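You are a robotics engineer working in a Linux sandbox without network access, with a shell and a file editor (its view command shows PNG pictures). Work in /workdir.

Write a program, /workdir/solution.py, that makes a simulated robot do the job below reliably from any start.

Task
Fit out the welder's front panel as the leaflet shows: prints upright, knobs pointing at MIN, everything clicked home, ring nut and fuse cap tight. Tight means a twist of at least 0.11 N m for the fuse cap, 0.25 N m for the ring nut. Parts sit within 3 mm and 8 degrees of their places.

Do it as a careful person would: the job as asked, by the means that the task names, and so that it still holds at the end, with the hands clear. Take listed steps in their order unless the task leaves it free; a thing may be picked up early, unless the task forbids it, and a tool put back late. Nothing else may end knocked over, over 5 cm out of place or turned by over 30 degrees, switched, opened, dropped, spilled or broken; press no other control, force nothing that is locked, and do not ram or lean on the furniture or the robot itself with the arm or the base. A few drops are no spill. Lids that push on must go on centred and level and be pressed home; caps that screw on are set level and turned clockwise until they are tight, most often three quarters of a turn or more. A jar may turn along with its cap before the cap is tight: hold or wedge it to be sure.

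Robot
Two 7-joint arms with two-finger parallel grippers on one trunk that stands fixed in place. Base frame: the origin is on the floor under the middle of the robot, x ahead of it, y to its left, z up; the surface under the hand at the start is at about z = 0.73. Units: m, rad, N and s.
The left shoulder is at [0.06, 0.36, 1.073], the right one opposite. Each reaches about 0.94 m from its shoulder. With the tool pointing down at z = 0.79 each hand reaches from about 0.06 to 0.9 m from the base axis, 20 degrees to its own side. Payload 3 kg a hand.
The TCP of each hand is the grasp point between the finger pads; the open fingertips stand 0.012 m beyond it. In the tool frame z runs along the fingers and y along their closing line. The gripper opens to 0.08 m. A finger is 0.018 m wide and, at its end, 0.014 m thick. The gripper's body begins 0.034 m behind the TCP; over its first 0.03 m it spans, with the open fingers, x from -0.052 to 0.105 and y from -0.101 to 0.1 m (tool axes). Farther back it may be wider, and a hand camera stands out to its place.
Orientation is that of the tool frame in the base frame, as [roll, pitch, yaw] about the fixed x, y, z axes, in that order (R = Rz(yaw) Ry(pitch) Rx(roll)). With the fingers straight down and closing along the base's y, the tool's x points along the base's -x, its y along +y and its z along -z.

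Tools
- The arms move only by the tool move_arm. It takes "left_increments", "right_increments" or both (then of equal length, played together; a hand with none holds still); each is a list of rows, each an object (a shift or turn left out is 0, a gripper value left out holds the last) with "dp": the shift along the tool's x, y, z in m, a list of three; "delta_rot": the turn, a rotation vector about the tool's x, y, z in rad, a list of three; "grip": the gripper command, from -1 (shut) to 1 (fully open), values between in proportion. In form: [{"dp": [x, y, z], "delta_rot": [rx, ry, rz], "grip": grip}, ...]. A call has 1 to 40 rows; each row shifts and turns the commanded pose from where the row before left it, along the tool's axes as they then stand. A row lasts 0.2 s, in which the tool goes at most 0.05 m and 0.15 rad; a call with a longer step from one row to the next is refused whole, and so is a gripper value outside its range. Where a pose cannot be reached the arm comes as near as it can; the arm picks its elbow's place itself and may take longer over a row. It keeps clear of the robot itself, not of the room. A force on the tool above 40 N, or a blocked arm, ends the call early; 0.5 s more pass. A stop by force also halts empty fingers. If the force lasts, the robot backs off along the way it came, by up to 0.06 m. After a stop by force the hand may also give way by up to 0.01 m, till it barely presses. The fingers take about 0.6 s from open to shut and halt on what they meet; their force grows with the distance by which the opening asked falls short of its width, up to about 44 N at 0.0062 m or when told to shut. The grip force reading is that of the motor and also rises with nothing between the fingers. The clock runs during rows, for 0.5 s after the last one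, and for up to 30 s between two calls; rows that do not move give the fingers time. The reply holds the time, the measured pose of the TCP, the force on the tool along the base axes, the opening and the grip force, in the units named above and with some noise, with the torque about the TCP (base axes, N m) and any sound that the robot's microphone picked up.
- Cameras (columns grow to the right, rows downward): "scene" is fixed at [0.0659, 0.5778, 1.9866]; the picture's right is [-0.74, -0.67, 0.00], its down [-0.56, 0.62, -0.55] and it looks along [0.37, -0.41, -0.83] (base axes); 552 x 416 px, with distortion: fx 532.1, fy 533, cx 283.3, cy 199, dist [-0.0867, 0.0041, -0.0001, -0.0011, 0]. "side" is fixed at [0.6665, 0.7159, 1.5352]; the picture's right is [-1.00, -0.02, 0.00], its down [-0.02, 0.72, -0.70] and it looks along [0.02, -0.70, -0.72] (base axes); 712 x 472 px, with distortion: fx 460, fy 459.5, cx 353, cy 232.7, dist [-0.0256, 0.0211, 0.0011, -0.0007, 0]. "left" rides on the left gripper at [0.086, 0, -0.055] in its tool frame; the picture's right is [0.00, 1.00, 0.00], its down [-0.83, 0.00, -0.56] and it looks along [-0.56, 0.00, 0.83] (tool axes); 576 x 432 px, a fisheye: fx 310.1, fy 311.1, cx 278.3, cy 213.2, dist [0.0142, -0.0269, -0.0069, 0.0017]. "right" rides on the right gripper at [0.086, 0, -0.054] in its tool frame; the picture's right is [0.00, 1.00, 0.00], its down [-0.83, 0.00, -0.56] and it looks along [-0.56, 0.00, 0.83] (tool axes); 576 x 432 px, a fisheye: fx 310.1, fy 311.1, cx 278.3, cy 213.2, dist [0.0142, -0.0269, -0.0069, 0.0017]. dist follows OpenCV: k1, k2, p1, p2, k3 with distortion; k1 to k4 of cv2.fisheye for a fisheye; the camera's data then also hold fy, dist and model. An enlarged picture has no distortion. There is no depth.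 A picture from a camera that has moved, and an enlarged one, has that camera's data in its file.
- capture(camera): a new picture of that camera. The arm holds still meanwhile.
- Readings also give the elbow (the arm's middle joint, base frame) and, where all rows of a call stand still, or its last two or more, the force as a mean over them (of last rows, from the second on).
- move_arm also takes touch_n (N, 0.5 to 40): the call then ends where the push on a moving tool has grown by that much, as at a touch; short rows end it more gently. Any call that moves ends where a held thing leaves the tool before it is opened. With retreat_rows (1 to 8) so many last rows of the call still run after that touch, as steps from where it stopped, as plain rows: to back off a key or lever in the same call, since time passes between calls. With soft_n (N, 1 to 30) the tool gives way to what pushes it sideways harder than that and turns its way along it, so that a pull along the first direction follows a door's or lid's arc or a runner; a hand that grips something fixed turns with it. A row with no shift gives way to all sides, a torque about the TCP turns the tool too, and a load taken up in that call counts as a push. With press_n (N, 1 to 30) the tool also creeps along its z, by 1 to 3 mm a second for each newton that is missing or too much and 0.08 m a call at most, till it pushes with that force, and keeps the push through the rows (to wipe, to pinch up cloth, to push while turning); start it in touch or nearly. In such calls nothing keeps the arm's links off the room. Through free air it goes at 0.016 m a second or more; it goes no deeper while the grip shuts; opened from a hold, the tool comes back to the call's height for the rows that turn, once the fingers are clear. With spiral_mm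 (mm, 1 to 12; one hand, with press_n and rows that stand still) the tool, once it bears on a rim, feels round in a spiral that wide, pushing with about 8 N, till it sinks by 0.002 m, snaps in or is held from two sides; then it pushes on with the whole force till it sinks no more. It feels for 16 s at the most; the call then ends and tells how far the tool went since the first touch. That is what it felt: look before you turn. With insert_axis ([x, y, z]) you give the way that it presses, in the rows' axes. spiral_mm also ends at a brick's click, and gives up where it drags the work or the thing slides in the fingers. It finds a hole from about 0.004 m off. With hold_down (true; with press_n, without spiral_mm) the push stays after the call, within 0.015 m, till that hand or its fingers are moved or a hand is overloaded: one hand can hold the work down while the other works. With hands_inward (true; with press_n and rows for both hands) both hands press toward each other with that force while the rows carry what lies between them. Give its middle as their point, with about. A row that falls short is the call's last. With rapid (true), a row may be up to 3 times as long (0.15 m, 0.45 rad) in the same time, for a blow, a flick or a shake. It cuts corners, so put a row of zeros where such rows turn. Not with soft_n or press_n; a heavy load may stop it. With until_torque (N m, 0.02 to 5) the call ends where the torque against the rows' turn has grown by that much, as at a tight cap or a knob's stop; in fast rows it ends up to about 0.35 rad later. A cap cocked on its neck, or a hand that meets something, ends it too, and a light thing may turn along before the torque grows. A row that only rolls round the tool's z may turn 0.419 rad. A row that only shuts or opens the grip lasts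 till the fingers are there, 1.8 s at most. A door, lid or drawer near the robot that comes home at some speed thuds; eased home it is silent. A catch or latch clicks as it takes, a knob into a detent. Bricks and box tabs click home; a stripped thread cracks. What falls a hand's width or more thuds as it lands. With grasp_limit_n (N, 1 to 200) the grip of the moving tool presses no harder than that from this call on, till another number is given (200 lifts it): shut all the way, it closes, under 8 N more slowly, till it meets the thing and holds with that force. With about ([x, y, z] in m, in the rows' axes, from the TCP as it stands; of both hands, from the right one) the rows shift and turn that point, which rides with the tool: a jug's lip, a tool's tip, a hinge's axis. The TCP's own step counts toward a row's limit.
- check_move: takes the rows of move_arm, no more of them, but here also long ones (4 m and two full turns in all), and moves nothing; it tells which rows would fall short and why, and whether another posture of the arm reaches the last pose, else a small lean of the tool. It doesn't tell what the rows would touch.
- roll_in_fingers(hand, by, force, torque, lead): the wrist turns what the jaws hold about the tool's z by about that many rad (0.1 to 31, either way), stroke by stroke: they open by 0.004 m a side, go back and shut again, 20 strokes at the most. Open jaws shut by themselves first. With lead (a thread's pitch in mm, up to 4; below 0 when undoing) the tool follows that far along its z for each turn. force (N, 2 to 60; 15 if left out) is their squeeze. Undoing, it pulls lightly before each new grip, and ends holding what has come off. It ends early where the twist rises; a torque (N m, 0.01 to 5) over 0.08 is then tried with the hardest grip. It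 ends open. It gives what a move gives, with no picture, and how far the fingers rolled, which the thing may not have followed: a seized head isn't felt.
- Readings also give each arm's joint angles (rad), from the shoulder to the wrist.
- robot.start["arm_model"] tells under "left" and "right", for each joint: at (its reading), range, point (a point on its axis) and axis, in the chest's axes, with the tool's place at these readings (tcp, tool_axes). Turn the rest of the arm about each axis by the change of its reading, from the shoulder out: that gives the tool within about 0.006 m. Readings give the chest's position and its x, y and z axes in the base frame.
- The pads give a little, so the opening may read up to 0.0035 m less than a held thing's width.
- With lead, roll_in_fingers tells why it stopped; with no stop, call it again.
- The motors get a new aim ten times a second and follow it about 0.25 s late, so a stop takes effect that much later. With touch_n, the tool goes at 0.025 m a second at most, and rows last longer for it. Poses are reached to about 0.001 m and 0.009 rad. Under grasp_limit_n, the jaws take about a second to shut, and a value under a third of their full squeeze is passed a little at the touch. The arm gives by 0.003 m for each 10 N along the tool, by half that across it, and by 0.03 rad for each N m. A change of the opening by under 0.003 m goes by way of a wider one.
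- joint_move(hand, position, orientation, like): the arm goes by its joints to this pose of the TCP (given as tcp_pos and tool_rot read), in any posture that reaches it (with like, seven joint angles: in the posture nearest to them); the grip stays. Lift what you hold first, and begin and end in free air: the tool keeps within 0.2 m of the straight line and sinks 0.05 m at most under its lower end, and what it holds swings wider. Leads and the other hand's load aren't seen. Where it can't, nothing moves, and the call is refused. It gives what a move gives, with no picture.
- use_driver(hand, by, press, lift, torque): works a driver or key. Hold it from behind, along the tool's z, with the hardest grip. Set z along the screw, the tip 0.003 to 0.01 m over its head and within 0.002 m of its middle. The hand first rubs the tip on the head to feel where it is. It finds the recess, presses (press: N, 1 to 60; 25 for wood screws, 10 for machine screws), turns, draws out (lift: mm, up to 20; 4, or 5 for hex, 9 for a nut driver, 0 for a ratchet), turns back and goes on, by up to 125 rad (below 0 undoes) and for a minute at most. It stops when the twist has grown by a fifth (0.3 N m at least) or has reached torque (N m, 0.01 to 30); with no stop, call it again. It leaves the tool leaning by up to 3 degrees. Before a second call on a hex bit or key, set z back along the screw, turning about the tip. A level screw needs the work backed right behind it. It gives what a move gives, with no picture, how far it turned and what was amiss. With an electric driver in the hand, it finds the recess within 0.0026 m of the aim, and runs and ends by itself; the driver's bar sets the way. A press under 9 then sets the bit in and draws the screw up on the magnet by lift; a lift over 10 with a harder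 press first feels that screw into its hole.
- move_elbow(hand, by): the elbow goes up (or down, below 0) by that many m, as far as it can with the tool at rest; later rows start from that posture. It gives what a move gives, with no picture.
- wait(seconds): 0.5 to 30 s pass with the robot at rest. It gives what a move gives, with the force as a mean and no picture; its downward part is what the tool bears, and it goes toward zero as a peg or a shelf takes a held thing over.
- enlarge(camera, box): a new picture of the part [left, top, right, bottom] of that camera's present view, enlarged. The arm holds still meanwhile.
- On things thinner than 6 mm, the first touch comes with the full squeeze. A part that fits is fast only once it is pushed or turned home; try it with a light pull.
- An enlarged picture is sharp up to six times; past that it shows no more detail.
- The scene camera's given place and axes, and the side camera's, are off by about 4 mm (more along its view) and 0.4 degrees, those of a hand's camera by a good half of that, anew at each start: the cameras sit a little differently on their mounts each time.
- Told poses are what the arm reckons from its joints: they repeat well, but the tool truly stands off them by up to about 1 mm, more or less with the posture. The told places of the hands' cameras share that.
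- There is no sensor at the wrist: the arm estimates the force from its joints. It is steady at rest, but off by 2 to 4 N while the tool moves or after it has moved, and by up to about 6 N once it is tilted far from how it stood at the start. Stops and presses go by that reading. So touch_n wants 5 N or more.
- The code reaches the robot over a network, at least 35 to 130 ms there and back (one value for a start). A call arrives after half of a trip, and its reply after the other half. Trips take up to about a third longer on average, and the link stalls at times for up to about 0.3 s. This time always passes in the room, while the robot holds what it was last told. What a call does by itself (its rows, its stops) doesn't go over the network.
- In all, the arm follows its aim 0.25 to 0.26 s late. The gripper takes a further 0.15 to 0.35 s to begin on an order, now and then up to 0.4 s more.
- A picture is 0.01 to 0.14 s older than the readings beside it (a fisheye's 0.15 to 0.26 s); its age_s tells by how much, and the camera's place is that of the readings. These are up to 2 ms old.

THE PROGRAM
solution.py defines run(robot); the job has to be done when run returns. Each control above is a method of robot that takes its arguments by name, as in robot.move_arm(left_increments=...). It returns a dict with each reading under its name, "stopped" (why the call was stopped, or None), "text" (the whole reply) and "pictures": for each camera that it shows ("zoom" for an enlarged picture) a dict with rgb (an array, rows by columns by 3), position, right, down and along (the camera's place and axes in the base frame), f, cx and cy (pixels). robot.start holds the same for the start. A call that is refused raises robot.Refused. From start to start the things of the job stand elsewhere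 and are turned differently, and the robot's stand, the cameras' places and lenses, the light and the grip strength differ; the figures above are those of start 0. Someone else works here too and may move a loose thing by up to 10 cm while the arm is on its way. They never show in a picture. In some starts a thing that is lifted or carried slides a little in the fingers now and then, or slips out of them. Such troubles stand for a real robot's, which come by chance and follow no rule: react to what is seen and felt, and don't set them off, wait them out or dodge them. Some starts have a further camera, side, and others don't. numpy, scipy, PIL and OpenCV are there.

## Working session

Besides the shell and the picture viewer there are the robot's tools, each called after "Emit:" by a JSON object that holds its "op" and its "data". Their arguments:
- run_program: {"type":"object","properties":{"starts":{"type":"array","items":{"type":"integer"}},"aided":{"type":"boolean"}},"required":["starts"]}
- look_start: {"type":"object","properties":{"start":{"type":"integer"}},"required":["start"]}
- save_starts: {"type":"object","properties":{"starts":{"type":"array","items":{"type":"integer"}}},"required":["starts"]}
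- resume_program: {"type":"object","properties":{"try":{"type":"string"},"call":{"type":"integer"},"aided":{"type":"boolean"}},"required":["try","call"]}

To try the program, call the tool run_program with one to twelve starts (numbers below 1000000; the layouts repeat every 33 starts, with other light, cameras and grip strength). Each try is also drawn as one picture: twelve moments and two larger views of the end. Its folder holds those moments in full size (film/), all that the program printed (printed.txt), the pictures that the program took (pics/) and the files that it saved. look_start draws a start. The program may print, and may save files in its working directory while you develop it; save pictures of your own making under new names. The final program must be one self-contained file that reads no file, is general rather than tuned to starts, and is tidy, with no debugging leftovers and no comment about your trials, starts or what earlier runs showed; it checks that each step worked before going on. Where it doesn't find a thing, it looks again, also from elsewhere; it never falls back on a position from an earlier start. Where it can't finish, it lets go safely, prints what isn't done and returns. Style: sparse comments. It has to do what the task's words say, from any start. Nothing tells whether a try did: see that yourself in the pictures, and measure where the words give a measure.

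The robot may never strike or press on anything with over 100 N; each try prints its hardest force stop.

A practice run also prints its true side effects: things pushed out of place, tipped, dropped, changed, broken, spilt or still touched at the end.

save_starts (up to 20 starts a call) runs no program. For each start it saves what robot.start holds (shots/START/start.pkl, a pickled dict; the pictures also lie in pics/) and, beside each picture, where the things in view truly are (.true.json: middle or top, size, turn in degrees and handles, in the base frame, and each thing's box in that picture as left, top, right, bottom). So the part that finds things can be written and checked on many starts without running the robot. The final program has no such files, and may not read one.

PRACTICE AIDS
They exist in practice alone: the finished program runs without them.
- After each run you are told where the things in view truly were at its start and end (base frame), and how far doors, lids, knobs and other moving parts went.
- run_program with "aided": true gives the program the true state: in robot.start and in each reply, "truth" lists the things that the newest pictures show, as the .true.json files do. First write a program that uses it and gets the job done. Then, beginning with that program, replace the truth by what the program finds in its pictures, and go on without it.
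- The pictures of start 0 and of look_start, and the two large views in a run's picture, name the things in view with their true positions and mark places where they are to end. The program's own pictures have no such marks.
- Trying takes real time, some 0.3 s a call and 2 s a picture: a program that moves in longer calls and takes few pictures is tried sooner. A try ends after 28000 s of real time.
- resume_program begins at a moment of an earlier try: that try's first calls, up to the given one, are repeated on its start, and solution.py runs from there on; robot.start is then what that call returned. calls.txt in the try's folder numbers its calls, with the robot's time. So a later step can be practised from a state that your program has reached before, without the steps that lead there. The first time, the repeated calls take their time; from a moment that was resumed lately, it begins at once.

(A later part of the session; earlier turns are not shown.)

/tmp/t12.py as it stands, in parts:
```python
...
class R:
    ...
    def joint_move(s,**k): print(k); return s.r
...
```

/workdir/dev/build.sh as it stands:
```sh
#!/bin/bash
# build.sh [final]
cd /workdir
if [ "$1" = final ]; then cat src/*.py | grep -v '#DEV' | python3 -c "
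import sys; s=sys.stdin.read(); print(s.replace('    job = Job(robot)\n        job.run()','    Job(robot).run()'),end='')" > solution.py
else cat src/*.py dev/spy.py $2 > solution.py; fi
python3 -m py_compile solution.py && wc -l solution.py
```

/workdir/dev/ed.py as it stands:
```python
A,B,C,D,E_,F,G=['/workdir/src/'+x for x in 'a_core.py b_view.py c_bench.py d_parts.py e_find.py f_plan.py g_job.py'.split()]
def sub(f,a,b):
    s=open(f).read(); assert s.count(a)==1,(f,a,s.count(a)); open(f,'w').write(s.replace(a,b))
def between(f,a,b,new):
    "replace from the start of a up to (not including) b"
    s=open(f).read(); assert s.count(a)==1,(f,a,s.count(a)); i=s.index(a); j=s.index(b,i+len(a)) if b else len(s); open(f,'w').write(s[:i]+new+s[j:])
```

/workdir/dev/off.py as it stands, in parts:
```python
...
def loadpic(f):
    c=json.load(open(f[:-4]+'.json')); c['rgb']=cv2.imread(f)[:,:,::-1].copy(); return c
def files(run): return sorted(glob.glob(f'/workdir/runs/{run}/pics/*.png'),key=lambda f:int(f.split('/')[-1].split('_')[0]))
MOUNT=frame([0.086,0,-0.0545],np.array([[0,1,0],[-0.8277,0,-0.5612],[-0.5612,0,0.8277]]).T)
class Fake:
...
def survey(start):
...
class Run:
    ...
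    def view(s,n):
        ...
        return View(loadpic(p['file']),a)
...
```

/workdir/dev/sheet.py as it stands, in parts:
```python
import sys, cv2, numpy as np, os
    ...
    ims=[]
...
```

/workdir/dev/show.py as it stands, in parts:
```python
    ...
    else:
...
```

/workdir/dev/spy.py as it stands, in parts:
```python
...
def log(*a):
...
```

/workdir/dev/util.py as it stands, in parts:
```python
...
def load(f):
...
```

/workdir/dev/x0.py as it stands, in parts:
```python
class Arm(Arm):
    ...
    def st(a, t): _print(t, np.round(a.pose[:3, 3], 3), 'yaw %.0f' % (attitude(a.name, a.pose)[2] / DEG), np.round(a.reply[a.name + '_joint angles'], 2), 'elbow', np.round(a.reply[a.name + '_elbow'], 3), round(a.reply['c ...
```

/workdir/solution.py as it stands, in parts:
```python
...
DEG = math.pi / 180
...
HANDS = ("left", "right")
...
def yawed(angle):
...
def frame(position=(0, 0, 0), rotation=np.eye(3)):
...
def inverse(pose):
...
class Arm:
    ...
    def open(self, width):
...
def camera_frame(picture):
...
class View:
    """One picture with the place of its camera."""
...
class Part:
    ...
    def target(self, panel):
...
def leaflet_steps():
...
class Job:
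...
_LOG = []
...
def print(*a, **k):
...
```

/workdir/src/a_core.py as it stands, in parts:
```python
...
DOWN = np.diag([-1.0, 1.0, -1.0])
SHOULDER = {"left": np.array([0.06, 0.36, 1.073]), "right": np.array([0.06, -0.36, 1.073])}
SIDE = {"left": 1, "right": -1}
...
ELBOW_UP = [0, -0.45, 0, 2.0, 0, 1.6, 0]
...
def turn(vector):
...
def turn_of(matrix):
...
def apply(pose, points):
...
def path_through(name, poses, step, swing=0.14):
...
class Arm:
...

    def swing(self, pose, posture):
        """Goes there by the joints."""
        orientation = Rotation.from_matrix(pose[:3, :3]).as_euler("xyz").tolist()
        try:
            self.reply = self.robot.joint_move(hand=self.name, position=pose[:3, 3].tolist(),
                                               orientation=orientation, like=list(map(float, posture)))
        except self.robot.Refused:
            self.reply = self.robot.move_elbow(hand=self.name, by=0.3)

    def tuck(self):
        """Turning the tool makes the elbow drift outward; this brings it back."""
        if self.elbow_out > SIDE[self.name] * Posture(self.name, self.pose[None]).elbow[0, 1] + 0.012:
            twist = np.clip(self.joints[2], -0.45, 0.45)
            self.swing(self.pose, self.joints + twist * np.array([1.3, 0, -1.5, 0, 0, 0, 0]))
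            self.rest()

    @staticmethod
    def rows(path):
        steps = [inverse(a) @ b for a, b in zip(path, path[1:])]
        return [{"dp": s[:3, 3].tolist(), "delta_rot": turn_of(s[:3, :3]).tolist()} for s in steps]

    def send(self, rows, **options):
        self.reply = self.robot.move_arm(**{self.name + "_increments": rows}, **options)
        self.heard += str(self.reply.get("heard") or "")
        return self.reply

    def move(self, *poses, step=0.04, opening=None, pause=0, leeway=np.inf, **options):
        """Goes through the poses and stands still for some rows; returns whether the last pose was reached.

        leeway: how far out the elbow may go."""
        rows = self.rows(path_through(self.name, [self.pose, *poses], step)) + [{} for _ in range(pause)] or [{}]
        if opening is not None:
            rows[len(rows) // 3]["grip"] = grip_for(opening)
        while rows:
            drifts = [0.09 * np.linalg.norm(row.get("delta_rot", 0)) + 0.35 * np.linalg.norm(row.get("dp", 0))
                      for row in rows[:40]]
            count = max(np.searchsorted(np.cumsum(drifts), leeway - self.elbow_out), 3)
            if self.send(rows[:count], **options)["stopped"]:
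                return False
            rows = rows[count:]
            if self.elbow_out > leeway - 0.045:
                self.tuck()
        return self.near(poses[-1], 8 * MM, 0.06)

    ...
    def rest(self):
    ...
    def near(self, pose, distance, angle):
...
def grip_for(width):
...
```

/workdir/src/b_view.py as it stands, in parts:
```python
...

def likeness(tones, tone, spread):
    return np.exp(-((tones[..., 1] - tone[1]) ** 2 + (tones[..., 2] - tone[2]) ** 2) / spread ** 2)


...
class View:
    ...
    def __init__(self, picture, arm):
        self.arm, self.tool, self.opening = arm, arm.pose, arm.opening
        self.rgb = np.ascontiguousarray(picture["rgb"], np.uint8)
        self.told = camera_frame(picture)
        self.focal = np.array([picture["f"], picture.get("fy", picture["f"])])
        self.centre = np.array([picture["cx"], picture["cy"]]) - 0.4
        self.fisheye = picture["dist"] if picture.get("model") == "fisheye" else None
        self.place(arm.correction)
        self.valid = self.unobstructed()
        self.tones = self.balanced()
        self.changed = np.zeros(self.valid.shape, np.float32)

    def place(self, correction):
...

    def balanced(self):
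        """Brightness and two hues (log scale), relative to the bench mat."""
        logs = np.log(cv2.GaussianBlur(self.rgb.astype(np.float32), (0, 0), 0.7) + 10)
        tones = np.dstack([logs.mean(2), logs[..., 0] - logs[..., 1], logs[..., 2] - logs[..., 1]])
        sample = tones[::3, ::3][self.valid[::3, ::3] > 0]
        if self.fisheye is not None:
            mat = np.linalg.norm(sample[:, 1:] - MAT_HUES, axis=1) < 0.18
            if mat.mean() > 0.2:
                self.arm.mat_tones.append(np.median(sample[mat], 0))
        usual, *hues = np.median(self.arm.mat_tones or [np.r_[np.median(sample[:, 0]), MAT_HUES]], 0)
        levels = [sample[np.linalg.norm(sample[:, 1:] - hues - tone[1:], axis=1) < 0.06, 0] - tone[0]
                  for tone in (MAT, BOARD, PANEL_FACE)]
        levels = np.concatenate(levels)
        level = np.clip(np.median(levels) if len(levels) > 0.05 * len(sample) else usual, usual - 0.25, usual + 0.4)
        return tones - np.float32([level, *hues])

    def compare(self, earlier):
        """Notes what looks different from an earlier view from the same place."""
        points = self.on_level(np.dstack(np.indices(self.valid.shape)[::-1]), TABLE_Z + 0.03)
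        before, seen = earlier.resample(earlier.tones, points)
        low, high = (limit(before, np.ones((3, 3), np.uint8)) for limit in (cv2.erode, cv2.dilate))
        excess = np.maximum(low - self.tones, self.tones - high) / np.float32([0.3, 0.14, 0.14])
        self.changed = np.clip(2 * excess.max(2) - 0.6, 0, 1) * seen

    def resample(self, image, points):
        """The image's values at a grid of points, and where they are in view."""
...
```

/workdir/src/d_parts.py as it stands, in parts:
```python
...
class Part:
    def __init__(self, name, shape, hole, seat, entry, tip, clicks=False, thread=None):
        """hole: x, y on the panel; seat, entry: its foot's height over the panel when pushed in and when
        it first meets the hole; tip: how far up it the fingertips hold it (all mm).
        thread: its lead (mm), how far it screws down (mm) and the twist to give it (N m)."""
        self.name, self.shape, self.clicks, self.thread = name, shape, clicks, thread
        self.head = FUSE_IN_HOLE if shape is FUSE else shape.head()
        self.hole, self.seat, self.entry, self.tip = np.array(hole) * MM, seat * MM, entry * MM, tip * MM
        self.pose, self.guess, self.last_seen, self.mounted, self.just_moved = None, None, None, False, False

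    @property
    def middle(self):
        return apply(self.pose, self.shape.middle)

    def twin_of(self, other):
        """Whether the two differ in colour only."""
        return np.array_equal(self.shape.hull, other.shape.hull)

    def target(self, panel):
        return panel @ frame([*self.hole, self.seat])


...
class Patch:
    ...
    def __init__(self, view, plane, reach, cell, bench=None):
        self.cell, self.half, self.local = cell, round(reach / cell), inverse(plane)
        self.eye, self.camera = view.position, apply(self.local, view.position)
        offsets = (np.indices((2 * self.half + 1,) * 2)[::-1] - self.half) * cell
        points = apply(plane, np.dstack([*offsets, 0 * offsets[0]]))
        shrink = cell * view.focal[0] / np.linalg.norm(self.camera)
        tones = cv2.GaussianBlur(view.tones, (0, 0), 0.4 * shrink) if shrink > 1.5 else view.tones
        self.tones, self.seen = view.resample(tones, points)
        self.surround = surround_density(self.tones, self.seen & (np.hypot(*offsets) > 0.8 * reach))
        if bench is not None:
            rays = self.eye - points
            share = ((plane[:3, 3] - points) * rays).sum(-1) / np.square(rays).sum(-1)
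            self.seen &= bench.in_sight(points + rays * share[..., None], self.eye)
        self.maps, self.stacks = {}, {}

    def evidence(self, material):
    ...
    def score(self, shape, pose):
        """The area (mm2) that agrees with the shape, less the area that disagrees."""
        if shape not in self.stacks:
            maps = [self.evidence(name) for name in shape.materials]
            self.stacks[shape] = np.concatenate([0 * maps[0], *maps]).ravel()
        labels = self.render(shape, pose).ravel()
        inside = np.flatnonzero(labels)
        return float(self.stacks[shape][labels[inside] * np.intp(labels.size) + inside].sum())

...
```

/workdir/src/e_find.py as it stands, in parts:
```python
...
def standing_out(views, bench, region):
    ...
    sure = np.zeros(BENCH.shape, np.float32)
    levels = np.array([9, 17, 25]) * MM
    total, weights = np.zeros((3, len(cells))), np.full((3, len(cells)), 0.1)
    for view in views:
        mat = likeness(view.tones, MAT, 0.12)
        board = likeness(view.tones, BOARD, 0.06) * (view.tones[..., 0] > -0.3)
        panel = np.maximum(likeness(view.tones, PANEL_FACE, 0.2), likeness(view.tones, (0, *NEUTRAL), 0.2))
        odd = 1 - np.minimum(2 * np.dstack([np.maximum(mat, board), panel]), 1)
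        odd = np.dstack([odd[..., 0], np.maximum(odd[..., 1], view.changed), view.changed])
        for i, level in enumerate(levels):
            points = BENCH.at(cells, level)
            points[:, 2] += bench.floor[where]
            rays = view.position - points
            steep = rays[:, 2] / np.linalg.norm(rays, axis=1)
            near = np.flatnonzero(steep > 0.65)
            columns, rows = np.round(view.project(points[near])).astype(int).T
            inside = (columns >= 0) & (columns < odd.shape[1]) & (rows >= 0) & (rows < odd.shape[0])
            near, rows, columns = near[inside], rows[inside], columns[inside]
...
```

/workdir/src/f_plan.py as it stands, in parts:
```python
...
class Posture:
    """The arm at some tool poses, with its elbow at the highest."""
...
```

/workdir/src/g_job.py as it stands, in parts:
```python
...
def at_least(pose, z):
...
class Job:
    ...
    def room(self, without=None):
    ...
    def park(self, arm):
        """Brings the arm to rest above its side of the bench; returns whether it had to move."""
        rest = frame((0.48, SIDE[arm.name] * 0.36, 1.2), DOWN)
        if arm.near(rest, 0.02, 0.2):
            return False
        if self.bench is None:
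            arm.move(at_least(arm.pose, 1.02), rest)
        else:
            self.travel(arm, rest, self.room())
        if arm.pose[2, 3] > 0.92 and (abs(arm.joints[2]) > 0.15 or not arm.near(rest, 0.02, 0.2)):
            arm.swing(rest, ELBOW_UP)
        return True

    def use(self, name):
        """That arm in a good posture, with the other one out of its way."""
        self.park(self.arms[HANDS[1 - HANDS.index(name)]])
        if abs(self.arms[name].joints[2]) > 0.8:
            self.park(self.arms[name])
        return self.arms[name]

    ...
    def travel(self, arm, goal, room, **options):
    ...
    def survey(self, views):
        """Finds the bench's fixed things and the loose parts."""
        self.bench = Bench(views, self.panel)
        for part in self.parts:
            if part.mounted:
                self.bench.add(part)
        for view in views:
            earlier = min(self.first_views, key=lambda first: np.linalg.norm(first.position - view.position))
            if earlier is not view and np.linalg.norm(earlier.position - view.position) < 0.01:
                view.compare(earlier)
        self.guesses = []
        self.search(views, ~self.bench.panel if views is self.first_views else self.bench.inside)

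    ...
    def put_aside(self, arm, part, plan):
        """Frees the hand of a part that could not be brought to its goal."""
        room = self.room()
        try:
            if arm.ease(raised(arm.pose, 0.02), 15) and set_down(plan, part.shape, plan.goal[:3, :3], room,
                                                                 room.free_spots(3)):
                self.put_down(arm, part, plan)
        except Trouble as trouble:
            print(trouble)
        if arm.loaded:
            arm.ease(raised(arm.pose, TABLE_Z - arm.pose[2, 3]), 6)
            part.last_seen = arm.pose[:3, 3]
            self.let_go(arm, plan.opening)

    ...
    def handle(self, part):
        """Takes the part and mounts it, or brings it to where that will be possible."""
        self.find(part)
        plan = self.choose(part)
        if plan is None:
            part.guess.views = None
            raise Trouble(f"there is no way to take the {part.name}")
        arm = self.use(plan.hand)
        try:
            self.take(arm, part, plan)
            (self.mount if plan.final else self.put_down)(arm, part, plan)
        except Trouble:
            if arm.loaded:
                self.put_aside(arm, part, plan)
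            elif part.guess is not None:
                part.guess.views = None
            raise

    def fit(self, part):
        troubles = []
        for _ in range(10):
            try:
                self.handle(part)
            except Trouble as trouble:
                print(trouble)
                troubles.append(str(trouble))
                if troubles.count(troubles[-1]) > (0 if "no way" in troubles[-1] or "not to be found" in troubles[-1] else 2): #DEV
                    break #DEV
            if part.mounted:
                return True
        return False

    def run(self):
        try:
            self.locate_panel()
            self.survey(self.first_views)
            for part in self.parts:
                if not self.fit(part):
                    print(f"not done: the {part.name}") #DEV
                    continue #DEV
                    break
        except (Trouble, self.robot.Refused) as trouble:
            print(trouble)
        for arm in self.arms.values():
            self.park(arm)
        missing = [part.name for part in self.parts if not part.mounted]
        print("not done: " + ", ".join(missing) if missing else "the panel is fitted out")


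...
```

```bash
cd /workdir; ls runs/025_start139/pics | grep png | tr '\n' ' ' | cut -c1-2500; head -5 runs/025_start139/log.txt | cut -c1-400; ls -la --time-style=full-iso runs/025_start139 | head; free -m
```

```text
000_left.png 000_right.png 000_scene.png 000_side.png 005_left.png 007_left.png 009_left.png 012_left.png 014_left.png 016_left.png 019_left.png 021_left.png 023_left.png 027_right.png 029_right.png 032_right.png 034_right.png 036_right.png 039_right.png 041_right.png 044_right.png 046_right.png 049_zoom.png 051_zoom.png 054_zoom.png 056_zoom.png 059_zoom.png 067_zoom.png 070_zoom.png 072_zoom.png 075_zoom.png 077_zoom.png 083_zoom.png 085_zoom.png 094_zoom.png 097_zoom.png 099_zoom.png 102_right.png 104_right.png 106_right.png 109_right.png 111_zoom.png 114_zoom.png 117_zoom.png 130_zoom.png 141_zoom.png 143_zoom.png 146_zoom.png 158_zoom.png 169_zoom.png 171_zoom.png 173_zoom.png 177_zoom.png 188_zoom.png 198_zoom.png 201_zoom.png 204_zoom.png 214_zoom.png 223_zoom.png 226_zoom.png 229_zoom.png 243_right.png 245_right.png 247_right.png 249_right.png 252_zoom.png 254_zoom.png 256_zoom.png 260_zoom.png 278_zoom.png 280_zoom.png 282_zoom.png 286_zoom.png 302_zoom.png 304_zoom.png 311_zoom.png 323_zoom.png 332_zoom.png 334_zoom.png 338_zoom.png 350_zoom.png 352_zoom.png 355_right.png 357_right.png 360_right.png 362_right.png 367_left.png 369_left.png 371_left.png 373_left.png 375_left.png 377_left.png 380_left.png 382_left.png 384_left.png 388_right.png 390_right.png 392_right.png 394_right.png 396_right.png 398_right.png 400_right.png 402_right.png 404_right.png 
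#52   . joint_move right [-0.16, -0.45, 0.13, 2.19, 0.06, 1.4, -0.05]
#63 panel [0.7105 -0.1697 0.7707] -89.88 arms [0.7026 0.2905 -0.0937] [[1.6 1.9 -0.8 1.7 -3.8 -2.4], [-0.2 1.6 0.5 4.9 -1.0 -3.3]]
#63 search vom:74/91/w1154 e1.5,-0.2 y1.3 amm:80/97/w1092 e-0.5,-0.4 y0.2 gar:87/97/w1154 e1.9,-0.0 y-0.9 por:80/96/w880 e1.4,0.1 y0.8 rel:64/81/w223 e1.6,-0.8 ovl:61/93/w181 e-0.6,-0.1 inb:95/95/w1577 e1.0,-0.6 toc:86/97/w1254 e0.2,-0.7 y-0.7 rin:85/84/w1848 e0.2,-1.0 fuf:NONE fuc:83/75/w566 e0.4,-0.4 y-0.1 plt:81/85/w933 e1.7,-0.2 mit:61/96/w578 e1.0,1.1 vok:67/85/w389 e0.9,0.4,z-2.9 y5.1 spk:71
#65   . joint_move left [-0.16, -0.44, 0.13, 2.19, 0.05, 1.4, -0.05]
#69 inspect volt meter right 2 [volt meter:83/95/w5182 e-0.1,0.3 y0.1, power rocker:57/66/w21 FAR@0.573,-0.037 y99.6]
total 1528
drwxr-xr-x  4 agent agent    4096 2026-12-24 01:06:48.844371040 +0000 .
drwxr-xr-x 86 agent agent    4096 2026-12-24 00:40:55.916440780 +0000 ..
-rw-r--r--  1 agent agent    7340 1970-01-01 00:00:00.000000000 +0000 calls.txt
drwxr-xr-x  2 agent agent    4096 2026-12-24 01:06:46.060371165 +0000 film
-rw-r--r--  1 agent agent 1403640 1970-01-01 00:00:00.000000000 +0000 film.png
-rw-r--r--  1 agent agent    7225 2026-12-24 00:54:30.229380990 +0000 log.txt
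drwxr-xr-x  2 agent agent   12288 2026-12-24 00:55:02.718025435 +0000 pics
-rw-r--r--  1 agent agent     112 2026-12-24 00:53:07.576407922 +0000 printed.txt
-rw-r--r--  1 agent agent  114600 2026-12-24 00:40:03.973091428 +0000 solution.py
               total        used        free      shared  buff/cache   available
Mem:            3984         355        3558          13         305        3629
Swap:              0           0           0
```

```bash
cd /workdir; export OMP_NUM_THREADS=1; cat > /tmp/a6.py <<'E'
exec(open('/workdir/dev/off.py').read())
import resource,time
def mem(s): print(s,resource.getrusage(0).ru_maxrss//1024,'MB',round(time.time()-t0),'s',flush=True)
t0=time.time(); mem('start')
fs=[f for f in files('025_start139') if 'zoom' not in f and not f.split('/')[-1].startswith('000')]
he={'left':np.array([1.6,1.9,-0.8,1.7,-3.8,-2.4])/1000,'right':np.array([-0.2,1.6,0.5,4.9,-1.0,-3.3])/1000}
arms={h:Fake(h) for h in HANDS}
def mk(f):
    h=f.split('_')[-1][:-4]; a=arms[h]; p=loadpic(f); a.pose=camera_frame(p)@inverse(MOUNT); a.correction=he[h]; return View(p,a)
V1=[mk(f) for f in fs[:18]]; V2=[mk(f) for f in fs[-18:]]; mem('views')
job=Job.__new__(Job); job.parts=leaflet_steps(); job.panel=frame([0.7105,-0.1697,0.7707],yawed(-89.88*DEG)); job.first_views=V1
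job.survey(V1); mem('survey1')
for p in job.parts[:5]: p.mounted=True; p.pose=p.target(job.panel)
job.survey(V2); mem('survey2'); print(_LOG[-1])
E
timeout 560 python3 /tmp/a6.py; dmesg 2>/dev/null | tail -5; cat /sys/fs/cgroup/memory.events 2>/dev/null; cat /sys/fs/cgroup/memory.max /sys/fs/cgroup/memory.peak 2>/dev/null; for d in runs/025_*; do echo $d $(stat -c %y $d/solution.py | cut -c12-19) $(stat -c %y $d/log.txt | cut -c12-19); done
```

```text
start 95 MB 0 s
views 247 MB 1 s
survey1 373 MB 16 s
survey2 394 MB 39 s
#0 search ovl:21/64/w12@0.717,-0.267,T52 inb:50/50/w231@0.871,-0.479 toc:85/96/w1219@0.483,-0.281 rin:91/91/w2425@0.726,-0.484 fuf:NONE fuc:78/78/w504@0.584,-0.553 plt:81/87/w961@0.766,0.288 mit:53/96/w442@0.645,0.307 vok:43/48/w116@0.629,0.052 spk:36/64/w83@0.629,0.209
runs/025_start135 00:40:53 01:37:00
runs/025_start139 00:40:03 00:54:30
runs/025_start140 00:39:17 01:41:50
runs/025_start143 00:40:53 01:21:52
runs/025_start144 00:39:58 01:42:02
runs/025_start156 00:39:14 01:15:02
runs/025_start157 00:39:17 01:35:46
runs/025_start158 00:40:50 01:37:12
runs/025_start160 00:40:06 01:43:59
runs/025_start162 00:39:20 01:39:30
runs/025_start163 00:40:04 01:33:07
runs/025_start164 00:40:55 02:04:35
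```

```bash
cd /workdir; export OMP_NUM_THREADS=1; grep -n 'tones\|changed' src/*.py | grep -v 'self.tones\|def ' | cut -c1-150; cat > /tmp/e1.py <<'E'
exec(open('/workdir/dev/ed.py').read())
sub(B,'''        self.tones = self.balanced()
        self.changed = np.zeros(self.valid.shape, np.float32)
''','''        self.balance, self.earlier = self.mat_tone(), None
''')
sub(B,'''    def balanced(self):
        """Brightness and two hues (log scale), relative to the bench mat."""
        logs = np.log(cv2.GaussianBlur(self.rgb.astype(np.float32), (0, 0), 0.7) + 10)
        tones = np.dstack([logs.mean(2), logs[..., 0] - logs[..., 1], logs[..., 2] - logs[..., 1]])
        sample = tones[::3, ::3][self.valid[::3, ::3] > 0]
''','''    @property
    @functools.lru_cache(maxsize=6)
    def tones(self):
        """Brightness and two hues, relative to the bench mat."""
        return tones_of(self.rgb) - self.balance

    def mat_tone(self):
        sample = tones_of(self.rgb)[::3, ::3][self.valid[::3, ::3] > 0]
''')
sub(B,'''        return tones - np.float32([level, *hues])

    def compare(self, earlier):
        """Notes what looks different from an earlier view from the same place."""
        points''','''        return np.float32([level, *hues])

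    def changes(self):
        """What looks different from an earlier view from the same place, if there is one."""
        if self.earlier is None:
            return np.zeros(self.valid.shape, np.float32)
        points''')
sub(B,'''earlier.resample(earlier.tones, points)''','''self.earlier.resample(self.earlier.tones, points)''')
sub(B,'''        self.changed = np.clip(''','''        return np.clip(''')
sub(B,'''def likeness(''','''def tones_of(rgb):
    """Brightness, redness and blueness on a log scale."""
    logs = np.log(cv2.GaussianBlur(rgb.astype(np.float32), (0, 0), 0.7) + 10)
    return cv2.transform(logs, np.array([[1 / 3, 1 / 3, 1 / 3], [1, -1, 0], [0, -1, 1]]))


def likeness(''')
sub(E_,'''        odd = np.dstack([odd[..., 0], np.maximum(odd[..., 1], view.changed), view.changed])
''','''        changes = view.changes()
        odd = np.dstack([odd[..., 0], np.maximum(odd[..., 1], changes), changes])
''')
sub(G,'view.compare(earlier)','view.earlier = earlier')
sub(D,'''        self.maps, self.stacks = {}, {}
''','''        self.maps, self.stacked, self.stack = {}, None, None
''')
sub(D,'''        if shape not in self.stacks:
            maps = [self.evidence(name) for name in shape.materials]
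            self.stacks[shape] = np.concatenate([0 * maps[0], *maps]).ravel()
''','''        if shape is not self.stacked:
            maps = [self.evidence(name) for name in shape.materials]
            self.stacked, self.stack = shape, np.concatenate([0 * maps[0], *maps]).ravel()
''')
sub(D,'self.stacks[shape][labels','self.stack[labels')
E
python3 /tmp/e1.py; timeout 560 python3 /tmp/a6.py
```

```text
src/a_core.py:115:        self.mat_tones, self.heard, self.loaded = [], "", False
src/b_view.py:10:    return np.exp(-((tones[..., 1] - tone[1]) ** 2 + (tones[..., 2] - tone[2]) ** 2) / spread ** 2)
src/b_view.py:41:        self.changed = np.zeros(self.valid.shape, np.float32)
src/b_view.py:81:        tones = np.dstack([logs.mean(2), logs[..., 0] - logs[..., 1], logs[..., 2] - logs[..., 1]])
src/b_view.py:82:        sample = tones[::3, ::3][self.valid[::3, ::3] > 0]
src/b_view.py:86:                self.arm.mat_tones.append(np.median(sample[mat], 0))
src/b_view.py:87:        usual, *hues = np.median(self.arm.mat_tones or [np.r_[np.median(sample[:, 0]), MAT_HUES]], 0)
src/b_view.py:92:        return tones - np.float32([level, *hues])
src/b_view.py:97:        before, seen = earlier.resample(earlier.tones, points)
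src/b_view.py:100:        self.changed = np.clip(2 * excess.max(2) - 0.6, 0, 1) * seen
src/c_bench.py:61:        tones, seen = view.resample(view.tones, points)
src/c_bench.py:62:        return likeness(tones, tone, spread), seen
src/d_parts.py:196:        return 0.85 * material_density(tones, "black") + 0.15 * material_density(tones, "glare")
src/d_parts.py:201:    distance = np.square((tones - np.float32(tone)) @ axes).sum(-1)
src/d_parts.py:208:    bins = np.clip(((tones - low) / step).astype(int), 0, np.array(size) - 1)
src/d_parts.py:226:        tones = cv2.GaussianBlur(view.tones, (0, 0), 0.4 * shrink) if shrink > 1.5 else view.tones
src/d_parts.py:278:        ground = np.maximum(likeness(tones, MAT, 0.09), likeness(tones, BOARD, 0.05) * (tones[:, 0] > 0))
src/d_parts.py:279:        return np.count_nonzero(ground > 0.5) / max(len(tones), 100 * (MM / self.cell) ** 2)
src/e_find.py:20:        mat = likeness(view.tones, MAT, 0.12)
src/e_find.py:21:        board = likeness(view.tones, BOARD, 0.06) * (view.tones[..., 0] > -0.3)
src/e_find.py:22:        panel = np.maximum(likeness(view.tones, PANEL_FACE, 0.2), likeness(view.tones, (0, *NEUTRAL), 0.2))
src/e_find.py:24:        odd = np.dstack([odd[..., 0], np.maximum(odd[..., 1], view.changed), view.changed])
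src/e_find.py:74:        level, seen = view.resample(view.tones[..., 0], points)
src/e_find.py:219:            bare = [cv2.blur(likeness(p.tones, BOARD, 0.12) * (p.tones[..., 0] > 0), (55, 55)) for p in patches]
start 95 MB 0 s
views 139 MB 1 s
survey1 258 MB 15 s
survey2 296 MB 40 s
#0 search ovl:21/64/w12@0.717,-0.267,T52 inb:50/50/w231@0.871,-0.479 toc:85/96/w1219@0.483,-0.281 rin:91/91/w2425@0.726,-0.484 fuf:NONE fuc:78/78/w504@0.584,-0.553 plt:81/87/w961@0.766,0.288 mit:53/96/w442@0.645,0.307 vok:43/48/w116@0.629,0.052 spk:36/64/w83@0.629,0.209
```

```bash
cd /workdir; export OMP_NUM_THREADS=1; cat > /tmp/e1.py <<'E'
exec(open('/workdir/dev/ed.py').read())
between(A,'    def swing(self','    @staticmethod\n    def rows','''    def swing(self, pose, posture):
        """Goes there by the joints; returns whether it got there."""
        orientation = Rotation.from_matrix(pose[:3, :3]).as_euler("xyz").tolist()
        try:
            self.reply = self.robot.joint_move(hand=self.name, position=pose[:3, 3].tolist(),
                                               orientation=orientation, like=list(map(float, posture)))
        except self.robot.Refused:
            return False
        return self.near(pose, 0.02, 0.2)

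    def swivel(self):
        """The joints' motion that leaves the tool at rest, and how far that takes the elbow outward."""
        model, link, twists = self.robot.start["arm_model"][self.name], np.eye(4), []
        for axis, point, angle in zip(np.array(model["axis"]), np.array(model["point"]), self.joints - model["at"]):
            twists.append(np.r_[link[:3, :3] @ axis, np.cross(apply(link, point), link[:3, :3] @ axis)])
            link = link @ frame(point, turn(axis * angle)) @ frame(-point)
        motion = np.linalg.svd(np.transpose(twists))[2][-1]
        spin = motion[:3] @ np.array(twists)[:3, :3]
        return motion, SIDE[self.name] * np.cross(spin, self.reply[self.name + "_elbow"] - SHOULDER[self.name])[1]

    def tuck(self):
        """The elbow drifts as the tool moves; this brings it back in."""
        for _ in range(4):
            excess = self.elbow_out - SIDE[self.name] * Posture(self.name, self.pose[None]).elbow[0, 1]
            if excess < 0.012:
                break
            motion, outward = self.swivel()
            self.swing(self.pose, self.joints - motion * np.clip((excess + 0.01) / outward, -0.7, 0.7))
            self.rest()

''')
between(A,'''        rows = self.rows(path_through(self.name, [self.pose, *poses], step))''','''            if self.elbow_out > leeway''','''        path = np.array(path_through(self.name, [self.pose, *poses], step) + [poses[-1]] * max(pause, 1))
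        rows = self.rows(path if pause or len(path) < 3 else path[:-1])
        if opening is not None:
            rows[len(rows) // 3]["grip"] = grip_for(opening)
        elbows = SIDE[self.name] * Posture(self.name, path).elbow[:, 1]
        drifts = [0.09 * np.linalg.norm(row["delta_rot"]) + 0.2 * np.linalg.norm(row["dp"]) for row in rows]
        done = 0
        while done < len(rows):
            ahead = elbows[done + 1:len(rows) + 1] + max(self.elbow_out - elbows[done], 0) + np.cumsum(drifts[done:])
            count = int(np.clip(np.argmax(np.r_[ahead, np.inf] >= leeway), 3, 40))
            if self.send(rows[done:done + count], **options)["stopped"]:
                return False
            done += count
''')
sub(A,'''        path = np.array(path_through(self.name, [self.pose, *poses], step) + [poses[-1]] * max(pause, 1))
        rows = self.rows(path if pause or len(path) < 3 else path[:-1])
''','''        path = path_through(self.name, [self.pose, *poses], step)
        rows = self.rows(path + path[-1:] * max(pause, len(path) == 1))
''')
sub(A,'''        elbows = SIDE[self.name] * Posture(self.name, path).elbow[:, 1]
''','''        elbows = SIDE[self.name] * Posture(self.name, np.array(path + path[-1:] * (pause + 1))).elbow[:, 1]
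''')
sub(A,'''        return [{"dp": s[:3, 3].tolist(), "delta_rot": turn_of(s[:3, :3]).tolist()} for s in steps]
''','''        return [{"dp": s[:3, 3].round(7).tolist(), "delta_rot": turn_of(s[:3, :3]).round(7).tolist()} for s in steps]
''')
between(G,'''        if self.bench is None:
            arm.move(at_least''','''    def use(self''','''        high = at_least(arm.pose, 0.96)
        high[:2, 3] = min(high[0, 3], 0.56), np.clip(high[1, 3], -0.36, 0.36)
        for pose in (high, rest):
            if self.bench is None:
                arm.move(at_least(arm.pose, 1.02), at_least(pose, 1.02))
            else:
                self.travel(arm, pose, self.room())
            if arm.pose[2, 3] > 0.94 and arm.swing(rest, ELBOW_UP):
                break
        return True

''')
sub(G,'''        except Trouble:
            if arm.loaded:''','''        except (Trouble, self.robot.Refused):
            if arm.loaded:''')
sub(G,'''                self.handle(part)
            except Trouble as trouble:''','''                self.handle(part)
            except (Trouble, self.robot.Refused) as trouble:''')
sub(G,'''        except Trouble as trouble:
            print(trouble)
        if arm.loaded:''','''        except (Trouble, self.robot.Refused) as trouble:
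            print(trouble)
        if arm.loaded:''')
sub(G,'for _ in range(10):','for _ in range(14):')
E
python3 /tmp/e1.py; sed -n '/def move/,/def ease/p' src/a_core.py; cat dev/x0.py; cat > /tmp/a7.py <<'E'
exec(open('/workdir/dev/off.py').read())
s=pickle.load(open(sorted(glob.glob('/workdir/shots/*/start.pkl'))[0],'rb'))
class Rb: start=s
a=Arm(Rb,'right')
for j,e in (([-1.71,.48,2.17,2.22,-.41,1.25,-.17],[.1,-.473,1.375]),([.9,-.38,-.63,2.24,-.26,1.45,.27],[.05,-.434,1.391]),([-.17,-.45,.14,2.19,.06,1.39,-.05],[0,-.338,1.393]),([.3,.6,-.3,1.9,.3,.8,0],[.3,-.33,1.28])):
    a.reply={'right_joint angles':j,'right_elbow':e}; print(a.swivel())
E
python3 /tmp/a7.py
```

```text
    def move(self, *poses, step=0.04, opening=None, pause=0, leeway=np.inf, **options):
        """Goes through the poses and stands still for some rows; returns whether the last pose was reached.

        leeway: how far out the elbow may go."""
        path = path_through(self.name, [self.pose, *poses], step)
        rows = self.rows(path + path[-1:] * max(pause, len(path) == 1))
        if opening is not None:
            rows[len(rows) // 3]["grip"] = grip_for(opening)
        elbows = SIDE[self.name] * Posture(self.name, np.array(path + path[-1:] * (pause + 1))).elbow[:, 1]
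        drifts = [0.09 * np.linalg.norm(row["delta_rot"]) + 0.2 * np.linalg.norm(row["dp"]) for row in rows]
        done = 0
        while done < len(rows):
            ahead = elbows[done + 1:len(rows) + 1] + max(self.elbow_out - elbows[done], 0) + np.cumsum(drifts[done:])
            count = int(np.clip(np.argmax(np.r_[ahead, np.inf] >= leeway), 3, 40))
            if self.send(rows[done:done + count], **options)["stopped"]:
                return False
            done += count
            if self.elbow_out > leeway - 0.045:
                self.tuck()
        return self.near(poses[-1], 8 * MM, 0.06)

    def ease(self, pose, force=10):

class Arm(Arm):
    def __init__(self, robot, name):
        self.robot, self.name, self.heard = robot, name, ''
        self.reply = robot.move_arm(**{name + '_increments': [{}]})
    def st(a, t): _print(t, np.round(a.pose[:3, 3], 3), 'yaw %.0f' % (attitude(a.name, a.pose)[2] / DEG), np.round(a.reply[a.name + '_joint angles'], 2), 'elbow', np.round(a.reply[a.name + '_elbow'], 3), round(a.reply['clock'], 1), (a.reply['stopped'] or '')[20:60])
(array([ 0.59 ,  0.385, -0.424, -0.036, -0.423,  0.171,  0.339]), np.float64(0.11474437468622314))
(array([ 0.702, -0.186, -0.593, -0.016, -0.243,  0.075,  0.235]), np.float64(0.09126533431774017))
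(array([ 0.725,  0.044, -0.586,  0.004, -0.264, -0.017,  0.243]), np.float64(0.0945695800152457))
(array([-0.555, -0.102,  0.593,  0.025, -0.48 , -0.088,  0.303]), np.float64(0.08828366963366815))
```

```bash
cd /workdir; export OMP_NUM_THREADS=1; cat > /tmp/e1.py <<'E'
exec(open('/workdir/dev/ed.py').read())
sub(A,'''        rows = self.rows(path + path[-1:] * max(pause, len(path) == 1))
''','''        path += path[-1:] * max(pause, len(path) == 1)
        rows = self.rows(path)
''')
sub(A,'np.array(path + path[-1:] * (pause + 1))','np.array(path)')
sub(A,'elbows[done + 1:len(rows) + 1]','elbows[done + 1:]')
E
python3 /tmp/e1.py; cat dev/x0.py > /tmp/x.py; cat >> /tmp/x.py <<'E'
def run(robot):
    a = Arm(robot, 'right'); b = Arm(robot, 'left')
    job = Job.__new__(Job); job.bench = None
    job.park(b); job.park(a); a.st('park')
    def P(x, y, z, yaw, lx=0, ly=0): return frame((x, y, z), turn([lx * DEG, ly * DEG, 0]) @ yawed(yaw * DEG) @ DOWN)
    _send = a.send
    def send(rows, **k):
        r = _send(rows, **k); a.worst = max(a.worst, a.elbow_out); a.calls += 1; return r
    a.send = send
    for name, start in (('cross', P(.59, .21, .88, 180)), ('lean', P(.44, -.09, .86, 30, -25, 43)), ('far', P(.9, -.3, .95, -60, 0, -25))):
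        a.worst = a.calls = 0
        a.move(start, leeway=.423); a.st(name); job.park(a); a.st(f' park {a.worst:.3f} {a.calls}')
        a.move(start, leeway=.423); a.worst = a.calls = 0
        a.move(P(.45, -.36, 1.1, 0), leeway=.423); a.st(f' rows {a.worst:.3f} {a.calls}')
        a.swing(P(.48, -.36, 1.2, 0), ELBOW_UP)
    a.move(P(.59, .21, .88, 180)); a.move(P(.5, -.2, 1.1, 50)); a.st('bad'); a.tuck(); a.st('tucked')
E
dev/build.sh dev /tmp/x.py
```

```text
2349 solution.py
```

Emit:
{"op": "resume_program", "data": {"try": "025_start156", "call": 1}}

```text
start 156: the program ran to its end; ended at 91 s after 49 calls; force stops 0; side effects: none; picture: runs/026_start156/film.png
truly, at the start (base frame, m): insulating bush middle [0.553, -0.383, 0.741], turned 25.0 degrees; torch connector middle [0.949, -0.362, 0.748], turned 90.0 degrees; panel fuse middle [0.627, -0.312, 0.75], turned -91.0 degrees; volt meter middle [0.521, 0.349, 0.742], turned -14.0 degrees; amp meter middle [0.608, 0.445, 0.742], turned -105.0 degrees; gas rocker middle [0.549, 0.21, 0.745], turned 115.0 degrees; power rocker middle [0.744, 0.456, 0.745], turned -103.0 degrees; voltage knob middle [0.628, 0.202, 0.763], turned 0.0 degrees; speed knob middle [0.628, 0.359, 0.763], turned -90.0 degrees; ready lens middle [0.533, 0.01, 0.745], turned 1.0 degrees; overheat lens middle [0.459, -0.091, 0.745], turned -164.0 degrees; minus terminal middle [0.823, 0.158, 0.745], turned 141.0 degrees; plus terminal middle [0.889, 0.42, 0.745], turned -37.0 degrees; ring nut middle [0.769, -0.322, 0.765], turned -19.0 degrees; fuse cap middle [0.628, -0.408, 0.765], turned -11.0 degrees; control parts board middle [0.7, 0.28, 0.742], turned -90.0 degrees
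truly, at the end (base frame, m): insulating bush middle [0.553, -0.383, 0.741], turned 25.0 degrees; torch connector middle [0.949, -0.362, 0.748], turned 90.0 degrees; panel fuse middle [0.627, -0.312, 0.75], turned -91.0 degrees; volt meter middle [0.521, 0.349, 0.742], turned -14.0 degrees; amp meter middle [0.608, 0.445, 0.742], turned -105.0 degrees; gas rocker middle [0.549, 0.21, 0.745], turned 115.0 degrees; power rocker middle [0.744, 0.456, 0.745], turned -103.0 degrees; voltage knob middle [0.628, 0.202, 0.763], turned 0.0 degrees; speed knob middle [0.628, 0.359, 0.763], turned -90.0 degrees; ready lens middle [0.533, 0.01, 0.745], turned 1.0 degrees; overheat lens middle [0.459, -0.091, 0.745], turned -164.0 degrees; minus terminal middle [0.823, 0.158, 0.745], turned 141.0 degrees; plus terminal middle [0.889, 0.42, 0.745], turned -37.0 degrees; ring nut middle [0.769, -0.322, 0.765], turned -19.0 degrees; fuse cap middle [0.628, -0.408, 0.765], turned -11.0 degrees; torch parts board middle [0.702, -0.344, 0.742], turned -91.0 degrees
park [ 0.48  -0.361  1.2  ] yaw 0 [ 0.15 -0.45 -0.12  2.19 -0.05  1.39  0.05] elbow [-0.    -0.379  1.393] 4.6 
cross [0.592 0.21  0.879] yaw 180 [ 0.67  1.01  0.26  1.02 -0.24  1.14 -2.22] elbow [ 0.289 -0.15   1.174] 14.7 
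 park 0.377 5 [ 0.48 -0.36  1.2 ] yaw 0 [-0.17 -0.44  0.14  2.19  0.06  1.4  -0.06] elbow [ 0.001 -0.338  1.393] 20.0 
 rows 0.343 6 [ 0.45  -0.36   1.099] yaw -0 [-0.15 -0.52  0.13  2.51  0.08  1.15 -0.07] elbow [-0.022 -0.336  1.388] 37.0 
lean [ 0.44  -0.091  0.859] yaw 30 [ 0.18  0.66  0.46  1.79 -0.16  1.63  0.23] elbow [ 0.301 -0.278  1.277] 41.8 
 park 0.335 3 [ 0.48 -0.36  1.2 ] yaw -0 [-0.15 -0.44  0.12  2.19  0.05  1.4  -0.05] elbow [ 0.    -0.341  1.394] 45.6 
 rows 0.336 4 [ 0.45 -0.36  1.1 ] yaw 0 [-0.15 -0.52  0.14  2.5   0.07  1.15 -0.06] elbow [-0.022 -0.336  1.388] 53.8 
far [ 0.899 -0.3    0.949] yaw -60 [ 0.03  0.89  0.07  1.18 -0.13  0.65  1.19] elbow [ 0.357 -0.346  1.209] 61.0 
 park 0.365 5 [ 0.48 -0.36  1.2 ] yaw 0 [-0.16 -0.44  0.13  2.19  0.06  1.4  -0.05] elbow [-0.    -0.34   1.393] 67.1 
 rows 0.368 4 [ 0.451 -0.36   1.1  ] yaw -0 [-0.16 -0.51  0.14  2.5   0.08  1.15 -0.07] elbow [-0.021 -0.336  1.388] 79.4 
bad [ 0.499 -0.2    1.1  ] yaw 50 [ 0.08 -0.27  0.25  2.29  0.08  1.12 -0.59] elbow [ 0.05  -0.34   1.399] 90.6 
tucked [ 0.499 -0.2    1.1  ] yaw 50 [ 0.08 -0.27  0.25  2.29  0.08  1.12 -0.59] elbow [ 0.05  -0.34   1.399] 90.6
```

```bash
cd /workdir; python3 dev/show.py 025_start164 515 628 220 | grep -v joint_move; python3 dev/show.py 025_start140 474 560 220 | grep -v joint_move
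```

```text
== 025_start164
#515 plan insulating bush right final 0.4 pitch 0 at [0.0 0.0 28.0] w 38 open 50 rel 50 goal [0.6 -0.0013 0.7657] tilt 0
#520 last look 80/80/w830 e1.6,-0.2 bare 0.04 there 0.99 alone [-1.9 0.6 0.0]
#526 grip 37.8 of 38.0 [-0.5, 0, 0.3]
#531 in hand insulating bush [[0.2398 -0.3897 -1], tilt, 0, yaw, 159]
#533 insert None [0.6012 0.6463 0.7021]  37.3 [-5.4, -2.9, 11.4] 
#537   . move_arm None row5 touch [[0.6, -0.001, 0.8]]
#537 top 0.6 [-1.2, -0.4, 0.3]
#538 mounted insulating bush
#543 inspect torch connector right 2 [torch connector:44/44/w579 e-0.1,0.6 y-3.7, torch connector:42/42/w113 e0.3,0.4,z4.8 T166/0, torch connector:42/42/w111 e0.2,0.4,z4.7 T163/0]
#544 plan torch connector right final 0.3 pitch 0 at [0.0 0.0 36.0] w 26 open 38 rel 38 goal [0.6 -0.0013 0.7697] tilt 0
#547 last look 83/85/w1281 e-0.1,0.6 y-3.7 bare 0.01 there 0.84 alone [0.2371 -0.1782 0]
#547 turned 60/60/w216 e0.0,0.6 y0.1
#551 grip 25.4 of 25.5 [-2.4, 0.1, 0.7]
#554   . move_arm thud None [[0.532, 0.02, 0.865]]
#556 DROP torch connector [0.5328 0.0192 0.8651]
#556 !! the torch connector slipped out of the fingers
#568 search por:84/85/w4040 e3.9,0.6 y-0.1 toc:74/83/w1145 e2.4,-0.6 y-10.3 rin:85/85/w1761 e1.0,-0.4 fuf:NONE fuc:89/74/w514 e0.8,0.2 y-2.0 plt:78/79/w928 e2.2,0.1 mit:53/96/w560 e3.2,0.9 vok:74/93/w508 e2.3,0.9,z-2.9 y
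#577 inspect torch connector right 2 [torch connector:30/30/w192 e0.9,0.1 y0.6]
#585 plan torch connector right final 0.3 pitch 0 at [0.0 0.0 36.0] w 26 open 38 rel 38 goal [0.6 -0.0013 0.7697] tilt 0
#590 last look 83/84/w1234 e0.9,0.1 y0.6 bare 0.01 there 0.84 alone [-0.0021 0.3676 0]
#590 turned 60/60/w216 e0.9,0.3 y0.3
#596 grip 25.7 of 25.5 [-0.3, 0.1, -0.8]
#601 in hand torch connector [[-0.2 -1.8 0.9], tilt, 0, yaw, -89]
#605 insert None [0.8012 1.246 -0.3979]  25.7 [-2.4, -1.5, 10.5] 
#609   . move_arm None row5 touch [[0.6, -0.001, 0.818]]
#609 top 0.7 [-1.6, -0.1, -0.1]
#611 turn 0 -90
#611 mounted torch connector
== 025_start140
#477 DROP insulating bush [0.4849 -0.3504 0.8643]
#477 !! the insulating bush slipped out of the fingers
#486 search rel:22/66/w15 FAR@0.669,-0.117 T85/80 inb:91/90/w1280 e0.8,0.5 toc:77/87/w1038 e-0.7,-1.1 y-1.9 rin:85/85/w1710 e1.1,0.8 fuf:NONE fuc:68/60/w350 e1.2,0.2 y-1.5 plt:73/76/w596 e-1.1,-0.8 mit:62/95/w478 e-0.2,-
#492 inspect insulating bush right 2 [insulating bush:93/92/w3857 e0.5,0.9]
#493 plan insulating bush right final 0.7 pitch 10 at [0.0 0.0 29.4] w 38 open 50 rel 50 goal [0.6004 -0.1013 0.7663] tilt 0
#497 last look 99/98/w1418 e0.5,0.9 bare 0.00 there 1.00 alone [0.065 -0.5179 0]
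#501 grip 37.7 of 38.0 [0.9, 1.5, 1.1]
#507 in hand insulating bush [[-0.9911 -0.1616 -0.5195], tilt, 0, yaw, -44]
#511 insert None [1.084 0.3127 -0.3039]  36.6 [-2.3, -0.7, 12.5] 
#515   . move_arm None row6 touch [[0.595, -0.105, 0.802]]
#515 top 0.1 [-0.4, 0.1, -0.9]
#516 mounted insulating bush
#522 inspect torch connector left 2 [torch connector:47/47/w715 e-1.5,-1.1 y-0.5, torch connector:43/43/w96 e-1.0,-0.9,z4.1 T166/0, torch connector:43/43/w93 e-1.1,-1.0,z4.1 T167/0]
#523 plan torch connector left final 0.4 pitch 0 at [0.0 0.0 36.0] w 26 open 38 rel 38 goal [0.5993 -0.1022 0.7696] tilt 0
#525 last look 77/78/w1016 e-1.5,-1.1 y-0.5 bare 0.01 there 0.77 alone [0.0034 -0.1416 0]
#525 turned 60/60/w216 e-1.5,-1.2 y0.1
#531 grip 25.5 of 25.8 [-0.5, 0.2, -2.1]
#536 in hand torch connector [[-1.5 -0.4 0.5], tilt, 0, yaw, -89]
#540 insert None [0.7 -1.2 17.7]  25.5 [-1.6, 2, 10.4] 
#546 insert 3 [2.0 1.9 -0.0]  25.5 [0.7, 0.4, -1] row10 it sank and bears again, or is held from two sides;
#550   . move_arm None row5 touch [[0.6, -0.103, 0.818]]
#550 top 0.7 [-0.2, 1.8, -1.6]
#552 turn 2 -88
#552 mounted torch connector
```

```bash
cd /workdir; python3 dev/show.py 025_start140 560 700 220 | grep -v joint_move; python3 - <<'E'
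import pickle,glob
for d in sorted(glob.glob('/workdir/runs/02[35]_*')):
    try: D=pickle.load(open(d+'/data.pkl','rb'))
    except Exception as e: continue
    ys=[(p['n'],p['truth']['torch connector']['yaw']) for p in D['pics'] if 'torch connector' in p['truth'] and abs(p['truth']['torch connector']['centre'][2]-.788)<.003]
    out=[]
    for n,y in ys:
        if not out or out[-1][1]!=y: out.append((n,y))
    print(d[-12:],out)
E
```

```text
== 025_start140
#565 inspect ring nut right 3 [ring nut:75/75/w2748 e2.8,0.6,z-2.4 T33/0, ring nut:75/74/w2703 e2.9,0.5,z-2.6 T30/0, ring nut:67/66/w2217 e1.2,0.3]
#566 plan ring nut right stage 3.3 pitch 10 at [0.0 0.0 22.0] w 52 open 63 rel 63 goal [0.422 -0.044 0.73] tilt 0
#569 last look 86/86/w1214 e2.8,0.6,z-2.4 T33/0 bare 0.03 there 0.99 alone [0.9 3.4 0.0]
#575 grip 50.3 of 51.6 [-0.3, -1, -1.4]
#579   . move_arm None row5 touch [[0.422, -0.044, 0.766]]
#580 put down [0.5 -0.3 13.6] None
#592 inspect ring nut left 3 [ring nut:64/63/w1583 e1.7,-0.2,z-7.0 T0/17, ring nut:65/65/w937 e0.4,-0.2,z-3.4 T11/17, ring nut:65/65/w934 e0.4,-0.1,z-3.4 T11/17]
#593 plan ring nut left final 0.5 pitch 0 at [0.0 0.0 20.0] w 51 open 63 rel 63 goal [0.5993 -0.1022 0.7789] tilt 0
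#595 last look 66/66/w1021 e1.7,-0.2,z-7.0 T0/17 bare 0.10 there 0.77 alone [-3.3 -3.2 0.0]
#598 grip 52.9 of 51.1 [0.4, 0.1, -2.7]
#603 in hand ring nut [[-0.2 5.7 2.7], tilt, 15, yaw, 17]
#608 insert 3 [0.3 -6.3 4.4]  50.0 [0.2, 0.5, -1.6] row10 it sank and bears again, or is held from two sides;
#611 roll 12.01 None None [0.5995 -0.1012 0.7967]
#612 roll 12.01 None None [0.5996 -0.1015 0.7959]
#613 roll 12.01 None None [0.5999 -0.1008 0.7955]
#614 roll 12.01 None None [0.6001 -0.101 0.795]
#617   . move_arm None row3 touch [[0.6, -0.102, 0.796]]
#618   . move_arm None row2 touch [[0.6, -0.102, 0.796]]
#620 !! the ring nut does not get tight
#631 search rel:58/-35/w0 FAR@0.697,-0.387 T114/80 rin:NONE fuf:NONE fuc:68/60/w350 e1.2,0.2 y-1.5 plt:73/76/w596 e-1.1,-0.8 mit:62/95/w478 e-0.2,-0.2 vok:68/97/w543 e-0.8,-1.1 y1.1 spk:76/96/w667 e-1.3,-0.9 y-1.1
#674 search rel:73/70/w196 e-0.5,0.0 T78/80 rin:NONE fuf:NONE fuc:86/70/w480 e1.2,-0.1 y-1.0 plt:73/76/w578 e-1.1,-0.4 mit:62/95/w496 e-0.2,-0.2 vok:68/97/w543 e-0.9,-1.3 y2.0 spk:76/96/w659 e-1.3,-0.9 y-1.1
#674 !! the ring nut is not to be found
#674 !! not done: the ring nut
#682 fuse [0.6158 -0.3746] [41/30/w30 e1.5,-0.1, -40/-34/w0 FAR@0.549,-0.467, -29/-42/w0 FAR@0.530,-0.448]
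#691 inspect fuse right 3 [fuse:54/43/w207 e1.2,0.2]
#692 plan fuse right final 0.1 pitch 0 at [0.0 0.0 35.5] w 5 open 17 rel 17 goal [0.6045 -0.1733 0.7583] tilt 0
#695 last look 70/58/w212 e1.2,0.2 bare 0.11 there 0.79 alone [0.0622 0.5466 0]
#700 grip 5.6 of 5.3 [1.2, 1.2, -0.2]
023_start101 [(351, -89.0), (407, -90.0)]
023_start104 [(333, -88.0), (382, -87.0)]
023_start105 [(320, -88.0)]
023_start110 [(311, -90.0)]
023_start118 [(370, -89.0)]
023_start122 [(306, -90.0)]
023_start123 [(379, -90.0), (436, -91.0)]
023_start125 [(302, -91.0)]
023_start126 [(338, -89.0)]
023_start128 [(295, -83.0), (322, -86.0)]
023_start131 [(330, -89.0)]
/023_start99 [(314, -87.0)]
025_start135 [(431, -90.0)]
025_start140 [(552, -88.0), (623, 79.0)]
025_start143 [(430, -90.0)]
025_start144 []
025_start156 []
025_start157 []
025_start158 [(672, -91.0)]
025_start160 [(559, -89.0)]
025_start162 [(495, -90.0)]
025_start163 [(393, -90.0), (454, -91.0)]
025_start164 [(611, -90.0), (730, -96.0), (783, -119.0), (822, -174.0)]
```

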